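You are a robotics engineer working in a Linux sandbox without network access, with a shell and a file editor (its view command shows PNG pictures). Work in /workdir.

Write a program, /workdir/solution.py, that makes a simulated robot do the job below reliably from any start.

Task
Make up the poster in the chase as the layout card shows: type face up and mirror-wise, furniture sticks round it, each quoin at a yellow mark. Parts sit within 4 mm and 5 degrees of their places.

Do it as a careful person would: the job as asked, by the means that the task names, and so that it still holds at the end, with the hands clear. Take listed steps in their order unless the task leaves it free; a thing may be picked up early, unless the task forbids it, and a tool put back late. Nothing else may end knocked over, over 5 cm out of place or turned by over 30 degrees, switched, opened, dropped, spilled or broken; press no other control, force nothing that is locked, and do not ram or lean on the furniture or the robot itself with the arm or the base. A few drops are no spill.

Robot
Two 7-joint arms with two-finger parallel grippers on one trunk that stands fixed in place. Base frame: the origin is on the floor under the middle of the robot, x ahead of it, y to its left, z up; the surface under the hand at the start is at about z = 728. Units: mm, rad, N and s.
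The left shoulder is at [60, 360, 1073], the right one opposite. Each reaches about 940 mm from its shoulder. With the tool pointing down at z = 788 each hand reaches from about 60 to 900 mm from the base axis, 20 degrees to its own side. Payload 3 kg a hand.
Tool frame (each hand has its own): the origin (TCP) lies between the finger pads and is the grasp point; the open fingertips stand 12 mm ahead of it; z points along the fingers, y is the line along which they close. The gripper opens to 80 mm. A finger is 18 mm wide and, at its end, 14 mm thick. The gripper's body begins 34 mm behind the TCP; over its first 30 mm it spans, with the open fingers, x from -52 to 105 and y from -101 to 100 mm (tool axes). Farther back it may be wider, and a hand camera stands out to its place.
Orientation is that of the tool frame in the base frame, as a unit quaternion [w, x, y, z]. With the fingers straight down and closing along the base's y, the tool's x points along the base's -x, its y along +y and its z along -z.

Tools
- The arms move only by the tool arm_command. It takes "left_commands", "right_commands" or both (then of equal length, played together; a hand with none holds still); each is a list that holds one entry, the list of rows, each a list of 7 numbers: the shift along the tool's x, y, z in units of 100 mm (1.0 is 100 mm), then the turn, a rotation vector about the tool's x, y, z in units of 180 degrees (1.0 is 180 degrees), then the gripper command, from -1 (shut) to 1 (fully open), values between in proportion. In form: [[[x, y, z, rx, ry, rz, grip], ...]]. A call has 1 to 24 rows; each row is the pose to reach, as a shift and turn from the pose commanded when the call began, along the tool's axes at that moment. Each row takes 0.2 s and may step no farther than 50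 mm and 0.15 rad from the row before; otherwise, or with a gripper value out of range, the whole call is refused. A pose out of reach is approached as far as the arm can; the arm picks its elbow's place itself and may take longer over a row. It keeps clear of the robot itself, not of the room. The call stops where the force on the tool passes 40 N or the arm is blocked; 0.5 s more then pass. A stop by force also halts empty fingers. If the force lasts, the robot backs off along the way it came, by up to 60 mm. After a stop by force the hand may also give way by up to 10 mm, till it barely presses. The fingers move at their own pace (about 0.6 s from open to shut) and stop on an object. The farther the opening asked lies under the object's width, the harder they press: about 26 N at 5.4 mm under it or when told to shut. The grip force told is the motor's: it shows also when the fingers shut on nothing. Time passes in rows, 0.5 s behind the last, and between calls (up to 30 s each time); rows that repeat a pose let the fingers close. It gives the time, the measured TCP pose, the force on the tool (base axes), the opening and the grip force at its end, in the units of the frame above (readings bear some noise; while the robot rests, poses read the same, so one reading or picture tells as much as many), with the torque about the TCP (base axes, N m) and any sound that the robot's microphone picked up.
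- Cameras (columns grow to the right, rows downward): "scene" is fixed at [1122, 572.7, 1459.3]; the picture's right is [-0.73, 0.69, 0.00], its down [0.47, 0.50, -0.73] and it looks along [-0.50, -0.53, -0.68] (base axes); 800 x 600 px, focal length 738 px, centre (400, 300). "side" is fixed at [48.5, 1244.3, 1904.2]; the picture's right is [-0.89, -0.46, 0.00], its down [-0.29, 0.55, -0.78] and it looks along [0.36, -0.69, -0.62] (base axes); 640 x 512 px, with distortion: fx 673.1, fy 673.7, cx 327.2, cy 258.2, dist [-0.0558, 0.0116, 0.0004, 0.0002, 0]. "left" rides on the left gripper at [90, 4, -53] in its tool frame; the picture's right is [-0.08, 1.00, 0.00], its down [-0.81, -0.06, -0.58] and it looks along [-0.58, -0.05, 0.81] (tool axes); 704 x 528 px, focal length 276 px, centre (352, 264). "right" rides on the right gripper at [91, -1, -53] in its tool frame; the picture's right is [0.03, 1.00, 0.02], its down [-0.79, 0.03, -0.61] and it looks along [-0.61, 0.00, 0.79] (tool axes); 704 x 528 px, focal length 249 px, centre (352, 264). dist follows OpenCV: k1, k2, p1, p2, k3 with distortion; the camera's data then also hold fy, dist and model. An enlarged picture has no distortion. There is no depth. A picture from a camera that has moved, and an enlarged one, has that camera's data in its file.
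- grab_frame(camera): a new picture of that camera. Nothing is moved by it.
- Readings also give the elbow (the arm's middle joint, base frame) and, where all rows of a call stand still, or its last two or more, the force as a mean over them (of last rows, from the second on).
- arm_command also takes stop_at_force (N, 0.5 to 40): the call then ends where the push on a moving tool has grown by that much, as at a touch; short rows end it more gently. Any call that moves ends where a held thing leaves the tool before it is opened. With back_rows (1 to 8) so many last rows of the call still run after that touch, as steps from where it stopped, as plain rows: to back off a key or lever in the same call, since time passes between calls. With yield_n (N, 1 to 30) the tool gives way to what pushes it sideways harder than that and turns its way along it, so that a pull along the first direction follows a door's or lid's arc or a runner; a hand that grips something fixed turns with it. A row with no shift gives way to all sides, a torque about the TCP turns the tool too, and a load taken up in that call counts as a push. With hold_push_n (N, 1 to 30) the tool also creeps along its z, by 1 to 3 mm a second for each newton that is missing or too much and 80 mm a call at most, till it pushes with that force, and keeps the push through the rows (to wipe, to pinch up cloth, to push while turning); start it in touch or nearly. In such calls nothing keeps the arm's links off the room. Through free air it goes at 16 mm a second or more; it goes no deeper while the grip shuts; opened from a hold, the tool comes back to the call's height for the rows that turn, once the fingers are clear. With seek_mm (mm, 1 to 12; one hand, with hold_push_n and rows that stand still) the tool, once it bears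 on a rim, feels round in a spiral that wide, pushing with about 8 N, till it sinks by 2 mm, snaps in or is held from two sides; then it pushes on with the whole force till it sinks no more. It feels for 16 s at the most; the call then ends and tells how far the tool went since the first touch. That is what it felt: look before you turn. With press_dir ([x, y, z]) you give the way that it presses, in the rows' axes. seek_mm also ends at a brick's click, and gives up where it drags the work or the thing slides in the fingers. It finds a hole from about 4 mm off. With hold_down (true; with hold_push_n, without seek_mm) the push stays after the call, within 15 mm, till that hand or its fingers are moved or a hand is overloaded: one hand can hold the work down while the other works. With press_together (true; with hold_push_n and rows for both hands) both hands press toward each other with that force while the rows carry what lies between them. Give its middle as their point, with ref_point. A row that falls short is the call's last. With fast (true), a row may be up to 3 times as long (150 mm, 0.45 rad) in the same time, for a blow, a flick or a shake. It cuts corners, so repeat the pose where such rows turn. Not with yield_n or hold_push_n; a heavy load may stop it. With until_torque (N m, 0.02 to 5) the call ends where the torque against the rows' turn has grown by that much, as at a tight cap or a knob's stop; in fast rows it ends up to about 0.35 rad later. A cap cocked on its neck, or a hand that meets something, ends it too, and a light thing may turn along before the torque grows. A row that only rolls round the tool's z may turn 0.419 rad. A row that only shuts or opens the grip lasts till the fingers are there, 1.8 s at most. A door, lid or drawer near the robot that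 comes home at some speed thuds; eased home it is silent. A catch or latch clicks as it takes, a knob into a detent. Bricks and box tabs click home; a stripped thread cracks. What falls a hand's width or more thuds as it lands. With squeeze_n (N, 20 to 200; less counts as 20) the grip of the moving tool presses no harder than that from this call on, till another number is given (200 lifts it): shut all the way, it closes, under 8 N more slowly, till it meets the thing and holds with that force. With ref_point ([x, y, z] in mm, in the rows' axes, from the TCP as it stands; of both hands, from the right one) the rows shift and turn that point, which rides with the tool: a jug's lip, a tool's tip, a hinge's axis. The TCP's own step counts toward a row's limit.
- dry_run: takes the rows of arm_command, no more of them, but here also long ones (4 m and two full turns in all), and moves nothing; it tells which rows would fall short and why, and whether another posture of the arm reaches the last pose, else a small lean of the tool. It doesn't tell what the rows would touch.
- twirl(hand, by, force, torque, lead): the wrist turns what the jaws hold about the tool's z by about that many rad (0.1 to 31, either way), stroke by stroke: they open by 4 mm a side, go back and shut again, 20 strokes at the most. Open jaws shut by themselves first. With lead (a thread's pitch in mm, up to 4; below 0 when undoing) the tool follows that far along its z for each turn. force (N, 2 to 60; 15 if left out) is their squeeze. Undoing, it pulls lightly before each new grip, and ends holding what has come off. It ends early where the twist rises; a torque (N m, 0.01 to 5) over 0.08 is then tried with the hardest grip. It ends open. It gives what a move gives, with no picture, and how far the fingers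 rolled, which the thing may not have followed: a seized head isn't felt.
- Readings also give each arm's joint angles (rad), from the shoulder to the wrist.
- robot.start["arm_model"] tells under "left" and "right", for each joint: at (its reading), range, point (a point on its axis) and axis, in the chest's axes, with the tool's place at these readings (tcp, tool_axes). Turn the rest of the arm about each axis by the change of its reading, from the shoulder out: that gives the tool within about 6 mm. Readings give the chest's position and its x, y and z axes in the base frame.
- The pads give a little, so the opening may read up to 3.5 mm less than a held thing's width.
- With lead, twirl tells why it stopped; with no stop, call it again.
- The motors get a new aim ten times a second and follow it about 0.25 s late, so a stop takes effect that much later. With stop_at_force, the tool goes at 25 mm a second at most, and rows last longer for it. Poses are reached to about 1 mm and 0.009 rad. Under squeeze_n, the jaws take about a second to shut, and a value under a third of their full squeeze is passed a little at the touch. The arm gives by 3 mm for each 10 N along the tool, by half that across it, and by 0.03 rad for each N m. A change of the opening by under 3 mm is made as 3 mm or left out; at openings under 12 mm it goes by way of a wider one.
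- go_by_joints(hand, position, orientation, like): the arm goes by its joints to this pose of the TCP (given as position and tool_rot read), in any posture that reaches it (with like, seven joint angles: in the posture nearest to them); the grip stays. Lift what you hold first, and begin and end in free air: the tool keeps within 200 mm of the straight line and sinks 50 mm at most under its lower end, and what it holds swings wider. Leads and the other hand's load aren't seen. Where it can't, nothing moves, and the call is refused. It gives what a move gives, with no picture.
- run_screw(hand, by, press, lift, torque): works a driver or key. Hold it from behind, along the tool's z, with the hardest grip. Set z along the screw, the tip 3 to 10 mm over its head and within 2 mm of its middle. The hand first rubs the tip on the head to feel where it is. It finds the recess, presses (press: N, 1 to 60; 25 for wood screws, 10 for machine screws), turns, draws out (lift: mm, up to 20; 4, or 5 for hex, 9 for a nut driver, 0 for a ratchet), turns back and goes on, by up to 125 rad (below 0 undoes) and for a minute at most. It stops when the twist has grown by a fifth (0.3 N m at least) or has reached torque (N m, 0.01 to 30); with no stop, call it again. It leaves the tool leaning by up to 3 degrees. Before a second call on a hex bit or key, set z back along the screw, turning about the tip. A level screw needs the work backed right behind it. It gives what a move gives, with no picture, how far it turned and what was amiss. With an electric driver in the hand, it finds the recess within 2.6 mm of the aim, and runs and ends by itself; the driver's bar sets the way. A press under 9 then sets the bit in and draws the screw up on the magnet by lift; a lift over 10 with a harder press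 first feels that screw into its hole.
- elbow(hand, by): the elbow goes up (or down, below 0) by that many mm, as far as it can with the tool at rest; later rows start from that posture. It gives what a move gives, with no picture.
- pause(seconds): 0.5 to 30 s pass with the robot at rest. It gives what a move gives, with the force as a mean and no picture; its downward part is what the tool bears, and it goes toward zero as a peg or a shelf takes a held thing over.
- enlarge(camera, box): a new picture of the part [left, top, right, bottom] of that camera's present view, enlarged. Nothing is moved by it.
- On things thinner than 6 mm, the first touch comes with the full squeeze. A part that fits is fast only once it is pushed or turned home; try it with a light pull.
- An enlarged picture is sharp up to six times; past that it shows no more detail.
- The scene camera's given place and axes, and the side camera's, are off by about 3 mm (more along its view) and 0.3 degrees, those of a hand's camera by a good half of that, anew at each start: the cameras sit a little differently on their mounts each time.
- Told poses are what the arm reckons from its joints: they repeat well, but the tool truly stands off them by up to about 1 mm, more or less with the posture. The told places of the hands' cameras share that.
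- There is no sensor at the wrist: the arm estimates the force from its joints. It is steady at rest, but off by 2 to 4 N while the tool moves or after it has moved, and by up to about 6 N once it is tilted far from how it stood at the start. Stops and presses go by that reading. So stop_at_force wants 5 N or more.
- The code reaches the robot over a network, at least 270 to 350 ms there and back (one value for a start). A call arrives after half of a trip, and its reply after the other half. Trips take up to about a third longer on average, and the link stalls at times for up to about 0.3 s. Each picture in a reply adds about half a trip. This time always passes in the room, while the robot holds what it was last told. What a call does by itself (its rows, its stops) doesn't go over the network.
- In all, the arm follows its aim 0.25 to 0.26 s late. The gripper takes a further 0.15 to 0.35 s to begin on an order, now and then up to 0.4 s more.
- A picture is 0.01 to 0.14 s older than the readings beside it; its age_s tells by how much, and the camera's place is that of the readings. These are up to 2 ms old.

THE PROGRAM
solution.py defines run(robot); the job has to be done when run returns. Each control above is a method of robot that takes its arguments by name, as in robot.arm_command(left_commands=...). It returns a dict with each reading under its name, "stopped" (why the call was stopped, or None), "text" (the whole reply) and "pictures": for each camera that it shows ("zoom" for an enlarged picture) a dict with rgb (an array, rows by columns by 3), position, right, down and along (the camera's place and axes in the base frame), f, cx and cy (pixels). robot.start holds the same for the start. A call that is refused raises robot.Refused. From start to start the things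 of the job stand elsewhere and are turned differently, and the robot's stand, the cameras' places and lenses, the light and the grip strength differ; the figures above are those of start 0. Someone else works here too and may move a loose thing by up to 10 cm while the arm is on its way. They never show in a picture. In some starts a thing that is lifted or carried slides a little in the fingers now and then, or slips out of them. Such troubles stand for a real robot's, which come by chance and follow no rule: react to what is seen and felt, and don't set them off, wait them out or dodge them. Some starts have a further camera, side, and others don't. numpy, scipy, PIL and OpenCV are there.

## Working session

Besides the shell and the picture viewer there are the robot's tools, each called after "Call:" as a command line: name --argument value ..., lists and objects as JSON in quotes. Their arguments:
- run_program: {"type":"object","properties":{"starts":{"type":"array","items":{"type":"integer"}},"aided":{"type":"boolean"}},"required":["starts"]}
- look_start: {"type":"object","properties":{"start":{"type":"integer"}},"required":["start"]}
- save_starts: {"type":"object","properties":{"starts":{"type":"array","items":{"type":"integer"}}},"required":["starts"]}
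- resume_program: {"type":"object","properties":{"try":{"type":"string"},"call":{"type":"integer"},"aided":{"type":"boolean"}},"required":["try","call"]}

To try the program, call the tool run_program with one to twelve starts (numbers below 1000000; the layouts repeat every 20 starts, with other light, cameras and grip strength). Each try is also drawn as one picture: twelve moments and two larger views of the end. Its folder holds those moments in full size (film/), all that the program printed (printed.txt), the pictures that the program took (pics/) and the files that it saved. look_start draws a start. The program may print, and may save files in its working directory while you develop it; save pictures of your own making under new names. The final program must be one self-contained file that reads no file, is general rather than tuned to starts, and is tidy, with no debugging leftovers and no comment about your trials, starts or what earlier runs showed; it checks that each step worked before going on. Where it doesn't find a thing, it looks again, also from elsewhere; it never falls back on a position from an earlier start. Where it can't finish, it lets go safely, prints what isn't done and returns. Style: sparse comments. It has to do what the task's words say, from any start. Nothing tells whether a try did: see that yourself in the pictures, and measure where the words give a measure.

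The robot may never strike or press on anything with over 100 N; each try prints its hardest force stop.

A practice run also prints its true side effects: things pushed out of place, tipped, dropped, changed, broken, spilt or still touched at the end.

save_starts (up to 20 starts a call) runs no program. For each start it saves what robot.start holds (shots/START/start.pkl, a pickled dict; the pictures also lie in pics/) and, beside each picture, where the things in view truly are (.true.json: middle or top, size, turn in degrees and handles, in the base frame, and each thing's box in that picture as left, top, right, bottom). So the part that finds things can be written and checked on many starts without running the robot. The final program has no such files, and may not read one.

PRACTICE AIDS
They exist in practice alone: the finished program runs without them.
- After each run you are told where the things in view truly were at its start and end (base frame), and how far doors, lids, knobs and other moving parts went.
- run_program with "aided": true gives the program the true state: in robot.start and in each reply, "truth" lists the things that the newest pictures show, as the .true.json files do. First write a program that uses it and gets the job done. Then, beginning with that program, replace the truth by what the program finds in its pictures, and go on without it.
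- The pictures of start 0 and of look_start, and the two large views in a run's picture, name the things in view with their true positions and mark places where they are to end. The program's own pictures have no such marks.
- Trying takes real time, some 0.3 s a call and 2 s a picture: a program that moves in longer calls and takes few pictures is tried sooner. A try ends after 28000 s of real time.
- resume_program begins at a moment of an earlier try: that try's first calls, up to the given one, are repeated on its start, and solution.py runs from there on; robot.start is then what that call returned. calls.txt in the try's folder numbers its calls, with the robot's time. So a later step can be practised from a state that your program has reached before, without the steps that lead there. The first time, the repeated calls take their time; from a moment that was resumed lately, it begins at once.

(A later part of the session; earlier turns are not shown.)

View /workdir/tmp/fin_037.png

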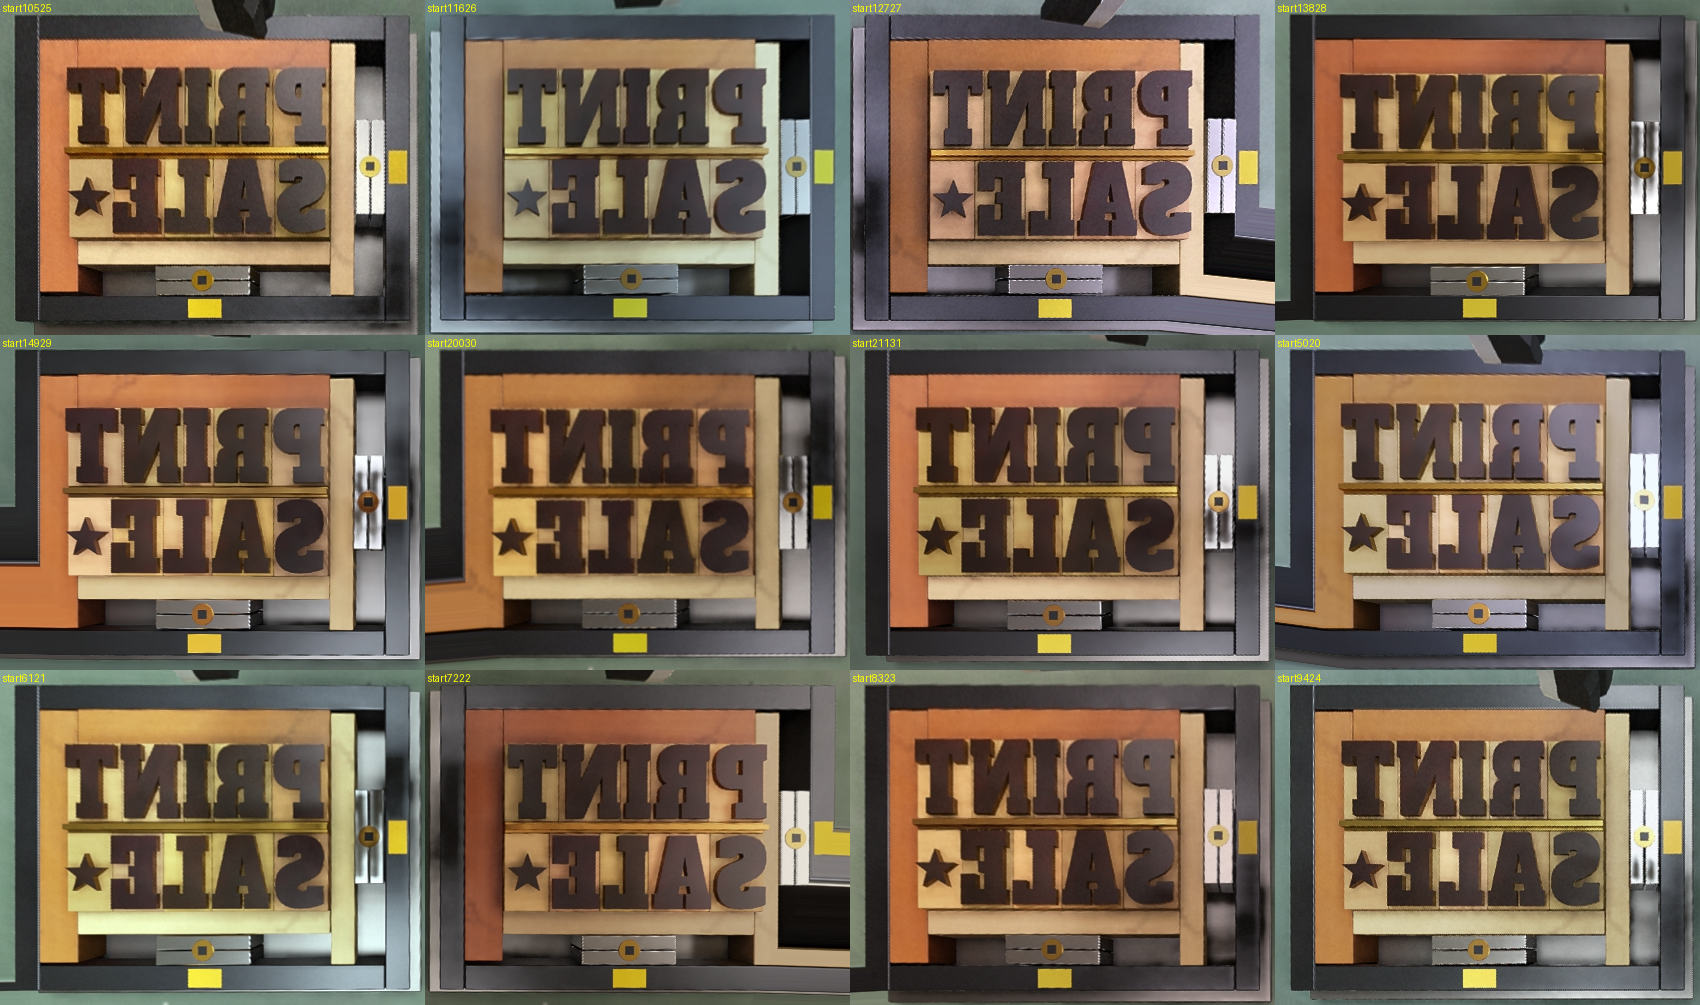

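View /workdir/runs/037_start21131/film.png

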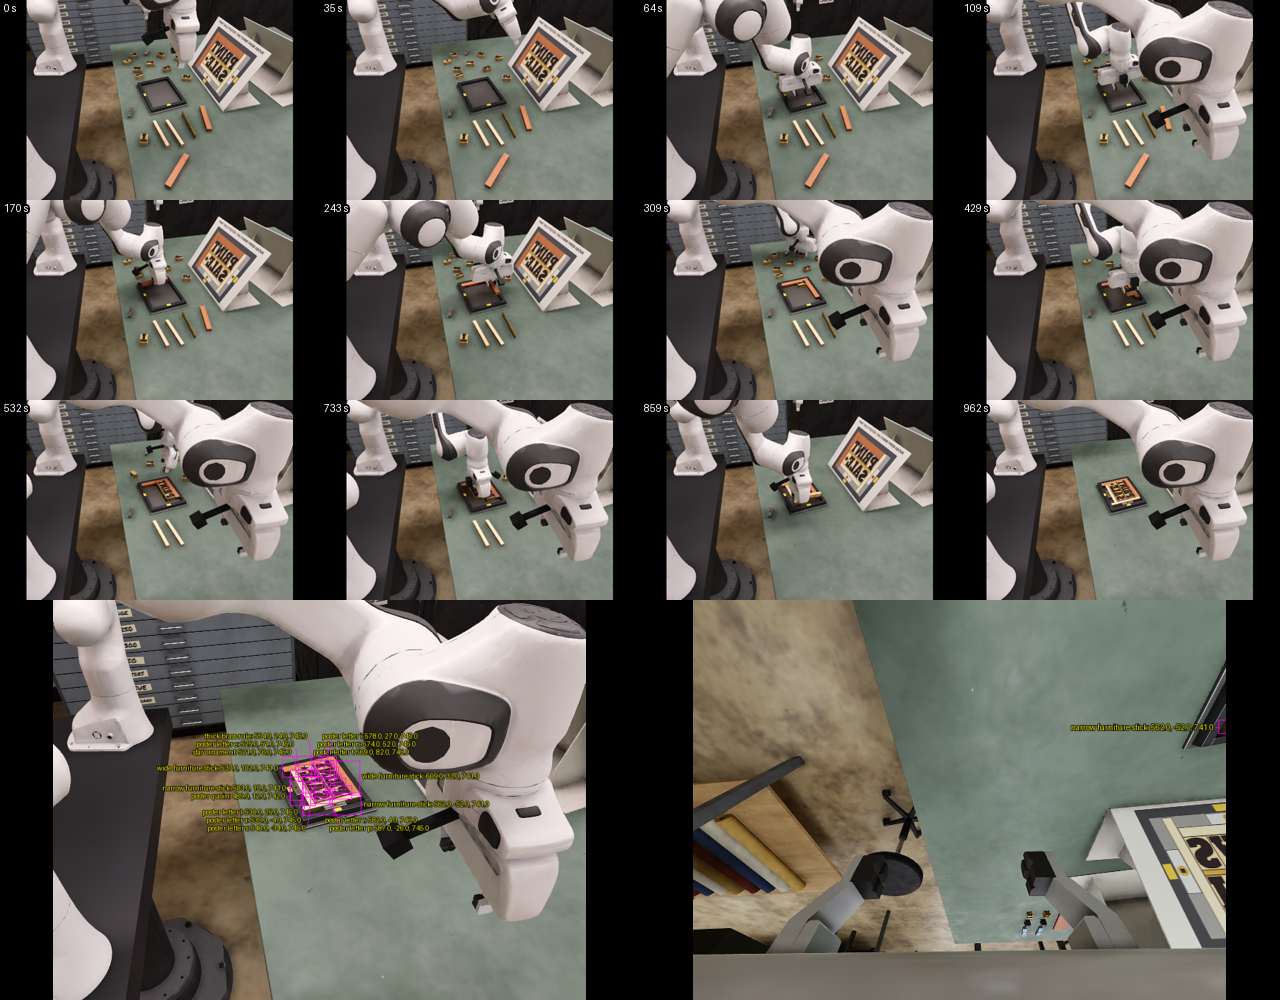

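Call:
run_program --starts '[30032,31133,32234,33335,34436,35537,36638,37839,402215,503307,604411,705503]'

```text
start 30032: the program ran to its end; ended at 884 s after 393 calls; force stops 0; side effects: none; picture: runs/038_start30032/film.png
truly, at the start (base frame, mm): wide furniture stick middle [771.0, -263.0, 730.0], turned -85.0 degrees; wide furniture stick middle [536.0, -292.0, 730.0], turned 101.0 degrees; poster letter t middle [463.0, 283.0, 733.0], turned 81.0 degrees; poster letter n middle [671.0, 320.0, 733.0], turned 7.0 degrees; poster letter i middle [460.0, -257.0, 733.0], turned -18.0 degrees; poster letter r middle [655.0, 205.0, 733.0], turned 175.0 degrees; poster letter p middle [581.0, 179.0, 733.0], turned -110.0 degrees; star ornament middle [442.0, -200.0, 733.0], turned 4.0 degrees; poster letter e middle [476.0, 197.0, 733.0], turned 3.0 degrees; poster letter l middle [491.0, 101.0, 733.0], turned -28.0 degrees; poster letter a middle [544.0, 341.0, 733.0], turned -86.0 degrees; poster letter s middle [652.0, 144.0, 733.0], turned 112.0 degrees; thick brass rule middle [640.0, -274.0, 733.0], turned -87.0 degrees; narrow furniture stick middle [678.0, -298.0, 730.0], turned 84.0 degrees; narrow furniture stick middle [571.0, -258.0, 730.0], turned -85.0 degrees; poster quoin middle [484.0, 1.0, 730.0], turned 90.0 degrees
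truly, at the end (base frame, mm): wide furniture stick middle [684.0, -28.0, 736.0], turned -89.0 degrees; wide furniture stick middle [622.0, 51.0, 736.0], turned 1.0 degrees; poster letter t middle [651.0, 27.0, 739.0], turned -89.0 degrees; poster letter n middle [652.0, -4.0, 739.0], turned -89.0 degrees; poster letter i middle [652.0, -29.0, 739.0], turned 91.0 degrees; poster letter r middle [653.0, -52.0, 739.0], turned -89.0 degrees; poster letter p middle [654.0, -83.0, 739.0], turned -89.0 degrees; star ornament middle [603.0, 28.0, 739.0], turned -89.0 degrees; poster letter e middle [604.0, 3.0, 739.0], turned -89.0 degrees; poster letter l middle [604.0, -24.0, 739.0], turned -89.0 degrees; poster letter a middle [605.0, -53.0, 739.0], turned -89.0 degrees; poster letter s middle [606.0, -84.0, 739.0], turned -89.0 degrees; thick brass rule middle [628.0, -29.0, 739.0], turned -89.0 degrees; narrow furniture stick middle [625.0, -106.0, 736.0], turned -179.0 degrees; narrow furniture stick middle [577.0, -30.0, 736.0], turned 91.0 degrees; poster quoin middle [626.0, -121.0, 736.0], turned 1.0 degrees
Setback: the T has moved
Setback: the foot stick is not seen in its place
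The forme is made up.

start 31133: the program ran to its end; ended at 829 s after 374 calls; force stops 0; side effects: none; picture: runs/038_start31133/film.png
truly, at the start (base frame, mm): wide furniture stick middle [733.0, -202.0, 741.0], turned -84.0 degrees; wide furniture stick middle [553.0, -229.0, 741.0], turned -95.0 degrees; poster letter t middle [797.0, 164.0, 744.0], turned -46.0 degrees; poster letter n middle [708.0, 430.0, 744.0], turned -83.0 degrees; poster letter i middle [812.0, 254.0, 744.0], turned 1.0 degrees; poster letter r middle [509.0, -333.0, 744.0], turned 83.0 degrees; poster letter p middle [669.0, 320.0, 744.0], turned 136.0 degrees; star ornament middle [503.0, 298.0, 744.0], turned -61.0 degrees; poster letter e middle [603.0, 205.0, 744.0], turned 78.0 degrees; poster letter l middle [576.0, 339.0, 744.0], turned 101.0 degrees; poster letter a middle [725.0, 276.0, 744.0], turned 150.0 degrees; poster letter s middle [509.0, 116.0, 744.0], turned 105.0 degrees; thick brass rule middle [475.0, -176.0, 744.0], turned -75.0 degrees; narrow furniture stick middle [686.0, -252.0, 741.0], turned -92.0 degrees; narrow furniture stick middle [610.0, -189.0, 741.0], turned -97.0 degrees; poster quoin middle [474.0, -28.0, 741.0], turned -101.0 degrees
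truly, at the end (base frame, mm): wide furniture stick middle [740.0, 65.0, 747.0], turned 106.0 degrees; wide furniture stick middle [659.0, 125.0, 747.0], turned -164.0 degrees; poster letter t middle [694.0, 109.0, 750.0], turned -74.0 degrees; poster letter n middle [702.0, 80.0, 750.0], turned -74.0 degrees; poster letter i middle [709.0, 56.0, 750.0], turned 106.0 degrees; poster letter r middle [716.0, 34.0, 750.0], turned -74.0 degrees; poster letter p middle [725.0, 4.0, 750.0], turned -74.0 degrees; star ornament middle [647.0, 98.0, 750.0], turned -74.0 degrees; poster letter e middle [654.0, 74.0, 750.0], turned -74.0 degrees; poster letter l middle [662.0, 48.0, 750.0], turned -74.0 degrees; poster letter a middle [670.0, 20.0, 750.0], turned -74.0 degrees; poster letter s middle [679.0, -10.0, 750.0], turned -74.0 degrees; thick brass rule middle [686.0, 50.0, 750.0], turned -74.0 degrees; narrow furniture stick middle [703.0, -25.0, 747.0], turned -164.0 degrees; narrow furniture stick middle [637.0, 35.0, 747.0], turned -74.0 degrees; poster quoin middle [708.0, -40.0, 747.0], turned -164.0 degrees
The forme is made up.

start 32234: the program ran to its end; ended at 1042 s after 472 calls; force stops 0; side effects: none; picture: runs/038_start32234/film.png
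truly, at the start (base frame, mm): wide furniture stick middle [782.0, -352.0, 732.0], turned -101.0 degrees; wide furniture stick middle [683.0, -334.0, 732.0], turned -87.0 degrees; poster letter t middle [764.0, 146.0, 736.0], turned -98.0 degrees; poster letter n middle [565.0, 137.0, 736.0], turned -136.0 degrees; poster letter i middle [537.0, 350.0, 736.0], turned -96.0 degrees; poster letter r middle [812.0, 209.0, 736.0], turned -68.0 degrees; poster letter p middle [768.0, 312.0, 736.0], turned 171.0 degrees; star ornament middle [545.0, -58.0, 736.0], turned 85.0 degrees; poster letter e middle [602.0, 314.0, 736.0], turned 55.0 degrees; poster letter l middle [557.0, 59.0, 736.0], turned 5.0 degrees; poster letter a middle [676.0, 124.0, 736.0], turned -56.0 degrees; poster letter s middle [701.0, 190.0, 736.0], turned -99.0 degrees; thick brass rule middle [516.0, -222.0, 736.0], turned 56.0 degrees; narrow furniture stick middle [824.0, 10.0, 732.0], turned 94.0 degrees; narrow furniture stick middle [591.0, -299.0, 732.0], turned -98.0 degrees; poster quoin middle [672.0, 297.0, 733.0], turned 109.0 degrees
truly, at the end (base frame, mm): wide furniture stick middle [739.0, -59.0, 738.0], turned 84.0 degrees; wide furniture stick middle [687.0, 27.0, 738.0], turned -6.0 degrees; poster letter t middle [714.0, -1.0, 742.0], turned -96.0 degrees; poster letter n middle [711.0, -32.0, 742.0], turned -96.0 degrees; poster letter i middle [708.0, -56.0, 742.0], turned 84.0 degrees; poster letter r middle [706.0, -79.0, 742.0], turned -96.0 degrees; poster letter p middle [703.0, -110.0, 742.0], turned -96.0 degrees; star ornament middle [666.0, 7.0, 742.0], turned -96.0 degrees; poster letter e middle [664.0, -19.0, 742.0], turned -96.0 degrees; poster letter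 l middle [661.0, -45.0, 742.0], turned -96.0 degrees; poster letter a middle [658.0, -75.0, 742.0], turned -96.0 degrees; poster letter s middle [655.0, -105.0, 742.0], turned -96.0 degrees; thick brass rule middle [684.0, -53.0, 742.0], turned 84.0 degrees; narrow furniture stick middle [671.0, -128.0, 738.0], turned 174.0 degrees; narrow furniture stick middle [633.0, -48.0, 738.0], turned 84.0 degrees; poster quoin middle [670.0, -143.0, 739.0], turned -6.0 degrees
Setback: the wide has moved
Setback: stopped in row 4 (right hand): the held thing left the tool; the commanded pose is now the measured one
Setback: stopped in row 4 (left hand): the held thing left the tool; the commanded pose is now the measured one
The forme is made up.

start 33335: the program ran to its end; ended at 955 s after 423 calls; force stops 0; side effects: none; picture: runs/038_start33335/film.png
truly, at the start (base frame, mm): wide furniture stick middle [811.0, -91.0, 745.0], turned 123.0 degrees; wide furniture stick middle [558.0, -122.0, 745.0], turned 88.0 degrees; poster letter t middle [464.0, 310.0, 749.0], turned -162.0 degrees; poster letter n middle [643.0, 335.0, 749.0], turned 173.0 degrees; poster letter i middle [563.0, 309.0, 749.0], turned -84.0 degrees; poster letter r middle [506.0, 392.0, 749.0], turned 90.0 degrees; poster letter p middle [704.0, 508.0, 749.0], turned 152.0 degrees; star ornament middle [462.0, 476.0, 749.0], turned -101.0 degrees; poster letter e middle [404.0, 303.0, 749.0], turned -167.0 degrees; poster letter l middle [444.0, 173.0, 749.0], turned -178.0 degrees; poster letter a middle [400.0, 474.0, 749.0], turned 68.0 degrees; poster letter s middle [533.0, -246.0, 749.0], turned -54.0 degrees; thick brass rule middle [472.0, -100.0,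 749.0], turned 74.0 degrees; narrow furniture stick middle [715.0, -130.0, 745.0], turned 96.0 degrees; narrow furniture stick middle [624.0, -129.0, 745.0], turned 110.0 degrees; poster quoin middle [416.0, 39.0, 746.0], turned 119.0 degrees
truly, at the end (base frame, mm): wide furniture stick middle [677.0, 144.0, 751.0], turned 103.0 degrees; wide furniture stick middle [601.0, 209.0, 751.0], turned 13.0 degrees; poster letter t middle [634.0, 191.0, 755.0], turned -77.0 degrees; poster letter n middle [641.0, 161.0, 755.0], turned -77.0 degrees; poster letter i middle [646.0, 137.0, 755.0], turned 103.0 degrees; poster letter r middle [651.0, 114.0, 755.0], turned -77.0 degrees; poster letter p middle [658.0, 84.0, 755.0], turned -77.0 degrees; star ornament middle [587.0, 183.0, 755.0], turned -77.0 degrees; poster letter e middle [592.0, 158.0, 755.0], turned -77.0 degrees; poster letter l middle [598.0, 132.0, 755.0], turned -77.0 degrees; poster letter a middle [604.0, 103.0, 755.0], turned -77.0 degrees; poster letter s middle [611.0, 73.0, 755.0], turned -77.0 degrees; thick brass rule middle [623.0, 132.0, 755.0], turned 103.0 degrees; narrow furniture stick middle [633.0, 57.0, 751.0], turned 13.0 degrees; narrow furniture stick middle [572.0, 121.0, 751.0], turned -78.0 degrees; poster quoin middle [638.0, 42.0, 752.0], turned -167.0 degrees
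Setback: the foot stick is not seen in its place
The forme is made up.

start 34436: the program ran to its end; ended at 1001 s after 453 calls; force stops 0; side effects: none; picture: runs/038_start34436/film.png
truly, at the start (base frame, mm): wide furniture stick middle [619.0, -370.0, 734.0], turned 105.0 degrees; wide furniture stick middle [678.0, -329.0, 734.0], turned -85.0 degrees; poster letter t middle [545.0, 103.0, 737.0], turned 98.0 degrees; poster letter n middle [453.0, -142.0, 737.0], turned -156.0 degrees; poster letter i middle [686.0, 58.0, 737.0], turned 157.0 degrees; poster letter r middle [603.0, 249.0, 737.0], turned -153.0 degrees; poster letter p middle [524.0, 303.0, 737.0], turned 164.0 degrees; star ornament middle [572.0, 167.0, 737.0], turned -110.0 degrees; poster letter e middle [523.0, 234.0, 737.0], turned 71.0 degrees; poster letter l middle [766.0, -10.0, 737.0], turned 143.0 degrees; poster letter a middle [449.0, -307.0, 737.0], turned -64.0 degrees; poster letter s middle [481.0, -415.0, 737.0], turned 7.0 degrees; thick brass rule middle [510.0, -283.0, 737.0], turned -76.0 degrees; narrow furniture stick middle [557.0, -328.0, 734.0], turned -100.0 degrees; narrow furniture stick middle [731.0, -368.0, 734.0], turned 93.0 degrees; poster quoin middle [698.0, 190.0, 734.0], turned -65.0 degrees
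truly, at the end (base frame, mm): wide furniture stick middle [620.0, -14.0, 740.0], turned -3.0 degrees; wide furniture stick middle [677.0, -97.0, 740.0], turned 87.0 degrees; poster letter t middle [648.0, -41.0, 743.0], turned -93.0 degrees; poster letter n middle [646.0, -72.0, 743.0], turned -93.0 degrees; poster letter i middle [645.0, -96.0, 743.0], turned -93.0 degrees; poster letter r middle [644.0, -120.0, 743.0], turned -93.0 degrees; poster letter p middle [643.0, -150.0, 743.0], turned -93.0 degrees; star ornament middle [600.0, -36.0, 743.0], turned -93.0 degrees; poster letter e middle [599.0, -61.0, 743.0], turned -93.0 degrees; poster letter l middle [598.0, -88.0, 743.0], turned -93.0 degrees; poster letter a middle [596.0, -117.0, 743.0], turned -93.0 degrees; poster letter s middle [595.0, -148.0, 743.0], turned -93.0 degrees; thick brass rule middle [621.0, -95.0, 743.0], turned -93.0 degrees; narrow furniture stick middle [570.0, -92.0, 740.0], turned -93.0 degrees; narrow furniture stick middle [612.0, -170.0, 740.0], turned -3.0 degrees; poster quoin middle [613.0, -186.0, 740.0], turned -3.0 degrees
Setback: stopped in row 20 (right hand): the held thing left the tool; the commanded pose is now the measured one
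Setback: stopped in row 7 (left hand): the held thing left the tool; the commanded pose is now the measured one
Setback: the E has moved
Setback: no room for the fingers at the L
Setback: stopped in row 15 (right hand): the held thing left the tool; the commanded pose is now the measured one
The forme is made up.

start 35537: the program ran to its end; ended at 896 s after 401 calls; force stops 0; side effects: none; picture: runs/038_start35537/film.png
truly, at the start (base frame, mm): wide furniture stick middle [760.0, -219.0, 744.0], turned -70.0 degrees; wide furniture stick middle [501.0, -211.0, 744.0], turned 84.0 degrees; poster letter t middle [555.0, 383.0, 748.0], turned -163.0 degrees; poster letter n middle [755.0, -85.0, 748.0], turned 175.0 degrees; poster letter i middle [693.0, 193.0, 748.0], turned 106.0 degrees; poster letter r middle [711.0, 251.0, 748.0], turned -171.0 degrees; poster letter p middle [436.0, 213.0, 748.0], turned -114.0 degrees; star ornament middle [460.0, -133.0, 748.0], turned 72.0 degrees; poster letter e middle [571.0, 226.0, 748.0], turned -94.0 degrees; poster letter l middle [541.0, 168.0, 748.0], turned 116.0 degrees; poster letter a middle [450.0, 400.0, 748.0], turned 155.0 degrees; poster letter s middle [561.0, -383.0, 748.0], turned -139.0 degrees; thick brass rule middle [577.0, -207.0, 748.0], turned 101.0 degrees; narrow furniture stick middle [647.0, -188.0, 744.0], turned -66.0 degrees; narrow furniture stick middle [695.0, -224.0, 744.0], turned 111.0 degrees; poster quoin middle [432.0, 85.0, 745.0], turned -51.0 degrees
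truly, at the end (base frame, mm): wide furniture stick middle [672.0, 27.0, 750.0], turned 96.0 degrees; wide furniture stick middle [604.0, 101.0, 750.0], turned -174.0 degrees; poster letter t middle [634.0, 79.0, 754.0], turned -84.0 degrees; poster letter n middle [638.0, 48.0, 754.0], turned -84.0 degrees; poster letter i middle [640.0, 23.0, 754.0], turned 96.0 degrees; poster letter r middle [643.0, 0.0, 754.0], turned -84.0 degrees; poster letter p middle [646.0, -30.0, 754.0], turned -84.0 degrees; star ornament middle [586.0, 76.0, 754.0], turned -84.0 degrees; poster letter e middle [589.0, 51.0, 754.0], turned -84.0 degrees; poster letter l middle [592.0, 24.0, 754.0], turned -84.0 degrees; poster letter a middle [595.0, -5.0, 754.0], turned -84.0 degrees; poster letter s middle [598.0, -36.0, 754.0], turned -84.0 degrees; thick brass rule middle [616.0, 21.0, 754.0], turned 96.0 degrees; narrow furniture stick middle [565.0, 16.0, 750.0], turned 96.0 degrees; narrow furniture stick middle [619.0, -55.0, 750.0], turned -174.0 degrees; poster quoin middle [551.0, 14.0, 751.0], turned -84.0 degrees
Setback: stopped in row 4 (right hand): the held thing left the tool; the commanded pose is now the measured one
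The forme is made up.

start 36638: the program ran to its end; ended at 864 s after 394 calls; force stops 0; side effects: none; picture: runs/038_start36638/film.png
truly, at the start (base frame, mm): wide furniture stick middle [781.0, -110.0, 747.0], turned -78.0 degrees; wide furniture stick middle [626.0, -118.0, 747.0], turned 99.0 degrees; poster letter t middle [553.0, 288.0, 751.0], turned -93.0 degrees; poster letter n middle [442.0, 34.0, 751.0], turned 112.0 degrees; poster letter i middle [447.0, -109.0, 751.0], turned 158.0 degrees; poster letter r middle [537.0, 449.0, 751.0], turned -3.0 degrees; poster letter p middle [753.0, 342.0, 751.0], turned -19.0 degrees; star ornament middle [666.0, 354.0, 751.0], turned 62.0 degrees; poster letter e middle [586.0, 361.0, 751.0], turned -74.0 degrees; poster letter l middle [703.0, 419.0, 751.0], turned -53.0 degrees; poster letter a middle [403.0, 334.0, 751.0], turned 29.0 degrees; poster letter s middle [539.0, 520.0, 751.0], turned -73.0 degrees; thick brass rule middle [570.0, -122.0, 751.0], turned 115.0 degrees; narrow furniture stick middle [662.0, -66.0, 747.0], turned -87.0 degrees; narrow furniture stick middle [525.0, -128.0, 747.0], turned -75.0 degrees; poster quoin middle [464.0, 432.0, 748.0], turned -89.0 degrees
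truly, at the end (base frame, mm): wide furniture stick middle [654.0, 141.0, 753.0], turned 95.0 degrees; wide furniture stick middle [587.0, 215.0, 753.0], turned 5.0 degrees; poster letter t middle [617.0, 193.0, 757.0], turned -85.0 degrees; poster letter n middle [620.0, 162.0, 757.0], turned -85.0 degrees; poster letter i middle [622.0, 138.0, 757.0], turned -85.0 degrees; poster letter r middle [625.0, 114.0, 757.0], turned -85.0 degrees; poster letter p middle [627.0, 84.0, 757.0], turned -85.0 degrees; star ornament middle [569.0, 191.0, 757.0], turned -85.0 degrees; poster letter e middle [572.0, 166.0, 757.0], turned -85.0 degrees; poster letter l middle [574.0, 139.0, 757.0], turned -85.0 degrees; poster letter a middle [577.0, 110.0, 757.0], turned -85.0 degrees; poster letter s middle [580.0, 79.0, 757.0], turned -85.0 degrees; thick brass rule middle [599.0, 136.0, 757.0], turned 95.0 degrees; narrow furniture stick middle [600.0, 59.0, 753.0], turned -175.0 degrees; narrow furniture stick middle [547.0, 131.0, 753.0], turned -85.0 degrees; poster quoin middle [602.0, 45.0, 754.0], turned -175.0 degrees
Setback: no room for the fingers at the N
Setback: the R has moved
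The forme is made up.

start 37839: the program ran to its end; ended at 1410 s after 607 calls; force stops 0; side effects: none; picture: runs/038_start37839/film.png
truly, at the start (base frame, mm): wide furniture stick middle [506.0, -236.0, 735.0], turned -91.0 degrees; wide furniture stick middle [636.0, -299.0, 735.0], turned -98.0 degrees; poster letter t middle [610.0, 205.0, 739.0], turned 110.0 degrees; poster letter n middle [667.0, 342.0, 739.0], turned -129.0 degrees; poster letter i middle [421.0, -280.0, 739.0], turned -3.0 degrees; poster letter r middle [523.0, 340.0, 739.0], turned 90.0 degrees; poster letter p middle [449.0, 351.0, 739.0], turned -106.0 degrees; star ornament middle [448.0, -88.0, 739.0], turned 62.0 degrees; poster letter e middle [651.0, 151.0, 739.0], turned 96.0 degrees; poster letter l middle [730.0, 202.0, 739.0], turned -30.0 degrees; poster letter a middle [497.0, 169.0, 739.0], turned 75.0 degrees; poster letter s middle [559.0, 263.0, 739.0], turned 26.0 degrees; thick brass rule middle [587.0, -292.0, 739.0], turned -109.0 degrees; narrow furniture stick middle [545.0, -297.0, 735.0], turned -105.0 degrees; narrow furniture stick middle [690.0, -325.0, 735.0], turned -77.0 degrees; poster quoin middle [468.0, 242.0, 736.0], turned 66.0 degrees
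truly, at the end (base frame, mm): wide furniture stick middle [519.0, 79.0, 741.0], turned 28.0 degrees; wide furniture stick middle [610.0, 36.0, 741.0], turned -62.0 degrees; poster letter t middle [556.0, 70.0, 745.0], turned -62.0 degrees; poster letter n middle [571.0, 43.0, 745.0], turned -62.0 degrees; poster letter i middle [582.0, 21.0, 745.0], turned 118.0 degrees; poster letter r middle [593.0, 0.0, 745.0], turned -62.0 degrees; poster letter p middle [607.0, -27.0, 745.0], turned -62.0 degrees; star ornament middle [513.0, 50.0, 745.0], turned -62.0 degrees; poster letter e middle [524.0, 27.0, 745.0], turned -63.0 degrees; poster letter l middle [537.0, 4.0, 745.0], turned -63.0 degrees; poster letter a middle [550.0, -22.0, 745.0], turned -63.0 degrees; poster letter s middle [564.0, -50.0, 745.0], turned -63.0 degrees; thick brass rule middle [560.0, 10.0, 745.0], turned 118.0 degrees; narrow furniture stick middle [515.0, -15.0, 741.0], turned 117.0 degrees; narrow furniture stick middle [591.0, -60.0, 741.0], turned 28.0 degrees; poster quoin middle [501.0, -21.0, 742.0], turned -63.0 degrees
Setback: no room for the fingers at the quoin
The forme is made up.

start 402215: the program ran to its end; ended at 928 s after 413 calls; force stops 0; side effects: none; picture: runs/038_start402215/film.png
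truly, at the start (base frame, mm): wide furniture stick middle [811.0, -91.0, 747.0], turned 123.0 degrees; wide furniture stick middle [558.0, -122.0, 747.0], turned 88.0 degrees; poster letter t middle [464.0, 310.0, 751.0], turned -162.0 degrees; poster letter n middle [643.0, 335.0, 751.0], turned 173.0 degrees; poster letter i middle [563.0, 309.0, 751.0], turned -84.0 degrees; poster letter r middle [506.0, 391.0, 751.0], turned 90.0 degrees; poster letter p middle [704.0, 508.0, 751.0], turned 152.0 degrees; star ornament middle [462.0, 476.0, 751.0], turned -101.0 degrees; poster letter e middle [405.0, 303.0, 751.0], turned -167.0 degrees; poster letter l middle [444.0, 173.0, 751.0], turned -178.0 degrees; poster letter a middle [400.0, 473.0, 751.0], turned 68.0 degrees; poster letter s middle [533.0, -246.0, 751.0], turned -54.0 degrees; thick brass rule middle [472.0, -100.0, 751.0], turned 74.0 degrees; narrow furniture stick middle [715.0, -130.0, 747.0], turned 96.0 degrees; narrow furniture stick middle [624.0, -129.0, 747.0], turned 110.0 degrees; poster quoin middle [416.0, 39.0, 747.0], turned 119.0 degrees
truly, at the end (base frame, mm): wide furniture stick middle [677.0, 144.0, 753.0], turned 103.0 degrees; wide furniture stick middle [602.0, 209.0, 753.0], turned 13.0 degrees; poster letter t middle [634.0, 191.0, 757.0], turned -77.0 degrees; poster letter n middle [641.0, 161.0, 757.0], turned -77.0 degrees; poster letter i middle [646.0, 137.0, 757.0], turned 103.0 degrees; poster letter r middle [651.0, 114.0, 757.0], turned -77.0 degrees; poster letter p middle [658.0, 84.0, 757.0], turned -77.0 degrees; star ornament middle [587.0, 183.0, 757.0], turned -77.0 degrees; poster letter e middle [592.0, 158.0, 757.0], turned -77.0 degrees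; poster letter l middle [598.0, 132.0, 757.0], turned -77.0 degrees; poster letter a middle [604.0, 103.0, 757.0], turned -77.0 degrees; poster letter s middle [611.0, 73.0, 757.0], turned -77.0 degrees; thick brass rule middle [623.0, 132.0, 757.0], turned 103.0 degrees; narrow furniture stick middle [634.0, 56.0, 753.0], turned -167.0 degrees; narrow furniture stick middle [572.0, 121.0, 753.0], turned -77.0 degrees; poster quoin middle [638.0, 42.0, 753.0], turned -167.0 degrees
The forme is made up.

start 503307: the program ran to its end; ended at 939 s after 418 calls; force stops 0; side effects: none; picture: runs/038_start503307/film.png
truly, at the start (base frame, mm): wide furniture stick middle [889.0, -346.0, 739.0], turned -105.0 degrees; wide furniture stick middle [733.0, -260.0, 739.0], turned 93.0 degrees; poster letter t middle [617.0, -424.0, 743.0], turned 138.0 degrees; poster letter n middle [747.0, 160.0, 743.0], turned 138.0 degrees; poster letter i middle [553.0, 261.0, 743.0], turned -43.0 degrees; poster letter r middle [528.0, -96.0, 743.0], turned 67.0 degrees; poster letter p middle [642.0, 383.0, 743.0], turned -84.0 degrees; star ornament middle [675.0, 293.0, 743.0], turned 158.0 degrees; poster letter e middle [672.0, 180.0, 743.0], turned 135.0 degrees; poster letter l middle [541.0, 69.0, 743.0], turned 112.0 degrees; poster letter a middle [808.0, 216.0, 743.0], turned 133.0 degrees; poster letter s middle [820.0, 30.0, 743.0], turned 177.0 degrees; thick brass rule middle [644.0, -267.0, 743.0], turned -100.0 degrees; narrow furniture stick middle [684.0, -291.0, 739.0], turned -88.0 degrees; narrow furniture stick middle [605.0, -246.0, 739.0], turned -85.0 degrees; poster quoin middle [548.0, -301.0, 740.0], turned -150.0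 degrees
truly, at the end (base frame, mm): wide furniture stick middle [753.0, -9.0, 745.0], turned -84.0 degrees; wide furniture stick middle [685.0, 64.0, 745.0], turned -174.0 degrees; poster letter t middle [716.0, 42.0, 749.0], turned -84.0 degrees; poster letter n middle [719.0, 11.0, 749.0], turned -84.0 degrees; poster letter i middle [722.0, -13.0, 749.0], turned -84.0 degrees; poster letter r middle [725.0, -37.0, 749.0], turned -84.0 degrees; poster letter p middle [728.0, -67.0, 749.0], turned -84.0 degrees; star ornament middle [668.0, 39.0, 749.0], turned -84.0 degrees; poster letter e middle [671.0, 14.0, 749.0], turned -84.0 degrees; poster letter l middle [674.0, -13.0, 749.0], turned -84.0 degrees; poster letter a middle [677.0, -42.0, 749.0], turned -84.0 degrees; poster letter s middle [680.0, -73.0, 749.0], turned -84.0 degrees; thick brass rule middle [698.0, -15.0, 749.0], turned -84.0 degrees; narrow furniture stick middle [701.0, -92.0, 745.0], turned 6.0 degrees; narrow furniture stick middle [647.0, -21.0, 745.0], turned -84.0 degrees; poster quoin middle [703.0, -106.0, 746.0], turned -174.0 degrees
Setback: the S is not in the fingers
The forme is made up.

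start 604411: the program ran to its end; ended at 820 s after 370 calls; force stops 0; side effects: none; picture: runs/038_start604411/film.png
truly, at the start (base frame, mm): wide furniture stick middle [705.0, -180.0, 748.0], turned 83.0 degrees; wide furniture stick middle [526.0, -398.0, 748.0], turned 48.0 degrees; poster letter t middle [433.0, -249.0, 751.0], turned 166.0 degrees; poster letter n middle [627.0, 386.0, 751.0], turned 44.0 degrees; poster letter i middle [470.0, 184.0, 751.0], turned -66.0 degrees; poster letter r middle [465.0, 249.0, 751.0], turned 75.0 degrees; poster letter p middle [461.0, 414.0, 751.0], turned -92.0 degrees; star ornament middle [416.0, 344.0, 751.0], turned 108.0 degrees; poster letter e middle [627.0, 225.0, 751.0], turned 112.0 degrees; poster letter l middle [544.0, 297.0, 751.0], turned 83.0 degrees; poster letter a middle [724.0, 329.0, 751.0], turned -86.0 degrees; poster letter s middle [709.0, 117.0, 751.0], turned -108.0 degrees; thick brass rule middle [623.0, -203.0, 751.0], turned 95.0 degrees; narrow furniture stick middle [556.0, -233.0, 748.0], turned -77.0 degrees; narrow furniture stick middle [501.0, -228.0, 748.0], turned -78.0 degrees; poster quoin middle [395.0, -87.0, 748.0], turned 75.0 degrees
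truly, at the end (base frame, mm): wide furniture stick middle [609.0, 33.0, 754.0], turned 100.0 degrees; wide furniture stick middle [537.0, 102.0, 754.0], turned -170.0 degrees; poster letter t middle [569.0, 82.0, 757.0], turned -80.0 degrees; poster letter n middle [574.0, 52.0, 757.0], turned -80.0 degrees; poster letter i middle [578.0, 27.0, 757.0], turned -80.0 degrees; poster letter r middle [582.0, 4.0, 757.0], turned -80.0 degrees; poster letter p middle [587.0, -26.0, 757.0], turned -80.0 degrees; star ornament middle [521.0, 76.0, 757.0], turned -80.0 degrees; poster letter e middle [525.0, 51.0, 757.0], turned -80.0 degrees; poster letter l middle [530.0, 25.0, 757.0], turned -80.0 degrees; poster letter a middle [535.0, -4.0, 757.0], turned -80.0 degrees; poster letter s middle [540.0, -34.0, 757.0], turned -80.0 degrees; thick brass rule middle [554.0, 24.0, 757.0], turned -80.0 degrees; narrow furniture stick middle [562.0, -52.0, 754.0], turned -170.0 degrees; narrow furniture stick middle [503.0, 15.0, 754.0], turned 100.0 degrees; poster quoin middle [488.0, 13.0, 754.0], turned -80.0 degrees
The forme is made up.

start 705503: the program ran to its end; ended at 1105 s after 488 calls; force stops 0; side effects: none; picture: runs/038_start705503/film.png
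truly, at the start (base frame, mm): wide furniture stick middle [682.0, -274.0, 735.0], turned -79.0 degrees; wide furniture stick middle [633.0, -344.0, 735.0], turned -96.0 degrees; poster letter t middle [534.0, 92.0, 738.0], turned 92.0 degrees; poster letter n middle [406.0, 201.0, 738.0], turned 156.0 degrees; poster letter i middle [654.0, 179.0, 738.0], turned -111.0 degrees; poster letter r middle [513.0, 205.0, 738.0], turned -33.0 degrees; poster letter p middle [433.0, 11.0, 738.0], turned -16.0 degrees; star ornament middle [560.0, 294.0, 738.0], turned 108.0 degrees; poster letter e middle [518.0, 347.0, 738.0], turned -67.0 degrees; poster letter l middle [419.0, 310.0, 738.0], turned 102.0 degrees; poster letter a middle [643.0, 104.0, 738.0], turned 52.0 degrees; poster letter s middle [424.0, -146.0, 738.0], turned -122.0 degrees; thick brass rule middle [591.0, -280.0, 738.0], turned -119.0 degrees; narrow furniture stick middle [748.0, -375.0, 735.0], turned -97.0 degrees; narrow furniture stick middle [461.0, -320.0, 735.0], turned -96.0 degrees; poster quoin middle [425.0, 113.0, 735.0], turned -33.0 degrees
truly, at the end (base frame, mm): wide furniture stick middle [629.0, -64.0, 741.0], turned -90.0 degrees; wide furniture stick middle [570.0, 17.0, 741.0], turned 180.0 degrees; poster letter t middle [598.0, -9.0, 744.0], turned -90.0 degrees; poster letter n middle [598.0, -40.0, 744.0], turned -90.0 degrees; poster letter i middle [597.0, -64.0, 744.0], turned 90.0 degrees; poster letter r middle [597.0, -88.0, 744.0], turned -90.0 degrees; poster letter p middle [597.0, -118.0, 744.0], turned -90.0 degrees; star ornament middle [550.0, -6.0, 744.0], turned -90.0 degrees; poster letter e middle [550.0, -31.0, 744.0], turned -90.0 degrees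; poster letter l middle [549.0, -58.0, 744.0], turned -90.0 degrees; poster letter a middle [549.0, -87.0, 744.0], turned -90.0 degrees; poster letter s middle [549.0, -118.0, 744.0], turned -90.0 degrees; thick brass rule middle [573.0, -64.0, 744.0], turned -90.0 degrees; narrow furniture stick middle [567.0, -140.0, 741.0], turned 179.0 degrees; narrow furniture stick middle [521.0, -63.0, 741.0], turned 90.0 degrees; poster quoin middle [567.0, -155.0, 741.0], turned 179.0 degrees
Setback: stopped in row 3 (right hand): the held thing left the tool; the commanded pose is now the measured one
Setback: stopped in row 14 (right hand): the held thing left the tool; the commanded pose is now the measured one
Setback: stopped in row 6 (left hand): the held thing left the tool; the commanded pose is now the measured one
The forme is made up.
```

```bash
cd /workdir && ls runs/037_start21131 && cat tmp/ev.py && python3 tmp/fin.py 038
```

```text
calls.txt
film
film.png
pics
printed.txt
solution.py
exec(open('dev/ds.py').read())
S=forme([['T','N','I','R','P'],['star','E','L','A','S']])
for d in sorted(glob.glob('runs/'+sys.argv[1]+'_*')):
    C,L,end=pickle.load(open(d+'/log.pkl','rb')); ch=Pose(*end['chase']); E=[]
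    for t in C[-1][2]['truth']:
        p=Part(kind(t['name'])); p.pose=tpose(t)
        e=min((*p.off(ch@s.place),s.name) for s in S if s.shape is p.shape); E.append((*e,min(t['tilt'],180-t['tilt']) if p.shape.kind in('wide','narrow') else t['tilt']))
    w=max(E); ch_=[s.split()[1][:4]+':'+s.split("'")[1].split()[-1] for lv,n,s in L if s.startswith('CHORE') and s.split()[1] not in('fill','inspect')]
    print(d[5:],len(C),len(E),'worst %.1f %s, %.1f deg, tilt %d'%(w[0],w[2],57.3*max(e[1] for e in E),max(e[3] for e in E)),L[-1][2][:40],' '.join(ch_)[:200])
start30032 | 0.87 | foot quoin (-0.5,-0.1 -0.1deg n1) (-0.6,0.3 -0.3deg n1) (-0.8,0.2 -0.2deg n1) | right quoin (-0.0,0.7 0.0deg n1)
start31133 | 0.86 | foot quoin (-0.5,1.1 0.1deg n1) (-0.1,1.3 0.1deg n1) (0.1,1.3 -0.1deg n1) | right quoin (0.1,0.4 -0.1deg n1) (1.3,0.7 -0.1deg n1)
start32234 | 0.84 | foot quoin (-0.5,0.4 -0.3deg n1) (-0.7,0.6 -0.6deg n1) (-1.2,0.6 -0.6deg n1) | right quoin (0.2,0.0 -0.7deg n1) (-0.8,0.0 -0.4deg n1)
start33335 | 0.84 | foot quoin (-1.6,0.1 0.4deg n1) (-1.9,0.7 0.3deg n1) (-2.1,0.3 0.5deg n1) | right quoin (0.4,0.1 -0.2deg n1) (-0.1,0.4 -0.1deg n1)
start34436 | 0.84 | foot quoin (0.3,1.1 0.2deg n1) (-0.0,1.4 0.0deg n1) (-0.3,1.2 0.1deg n1) | right quoin (0.8,1.0 0.2deg n1) (0.1,1.2 0.1deg n1)
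start35537 | 0.74 | foot quoin (0.0,1.0 -0.2deg n1) (0.2,1.2 -0.1deg n1) (-0.0,1.0 -0.0deg n1) | right quoin (0.1,0.7 -0.4deg n1)
start36638 | 0.81 | foot quoin (0.5,0.5 0.2deg n1) (0.4,0.6 0.3deg n1) (0.2,0.2 0.5deg n1) | right quoin (0.2,-0.1 -0.4deg n1) (-0.7,-0.1 -0.2deg n1)
start37839 | 0.76 | foot quoin (-0.2,-0.3 -0.0deg n1) (-0.1,0.1 0.2deg n1) (-0.5,-0.1 -0.2deg n1) | right quoin (0.5,1.6 -0.4deg n1) (0.1,2.0 -0.3deg n1)
start402215 | 0.83 | foot quoin (-0.0,0.6 0.6deg n1) (-0.0,1.0 0.7deg n1) (-0.2,0.6 0.8deg n1) | right quoin (0.3,-0.3 0.3deg n1) (-0.4,-0.2 0.1deg n1)
start503307 | 0.84 | foot quoin (0.2,0.6 -0.9deg n1) (0.6,0.9 -1.2deg n1) (0.8,0.8 -0.9deg n1) | right quoin (-1.2,-0.2 -0.2deg n1) (0.1,0.0 -0.3deg n1)
start604411 | 0.83 | foot quoin (-0.8,0.1 -0.2deg n1) (-1.1,0.3 -0.3deg n1) (-1.3,0.0 -0.3deg n1) | right quoin (-0.0,0.6 0.5deg n1) (-1.0,0.4 -0.0deg n1)
start705503 | 0.85 | foot quoin (-0.5,-0.3 0.1deg n1) (-0.7,0.1 -0.0deg n1) (-1.0,-0.1 0.1deg n1) | right quoin (0.2,-0.4 -0.8deg n1) (-0.8,-0.2 -0.7deg n1)
```

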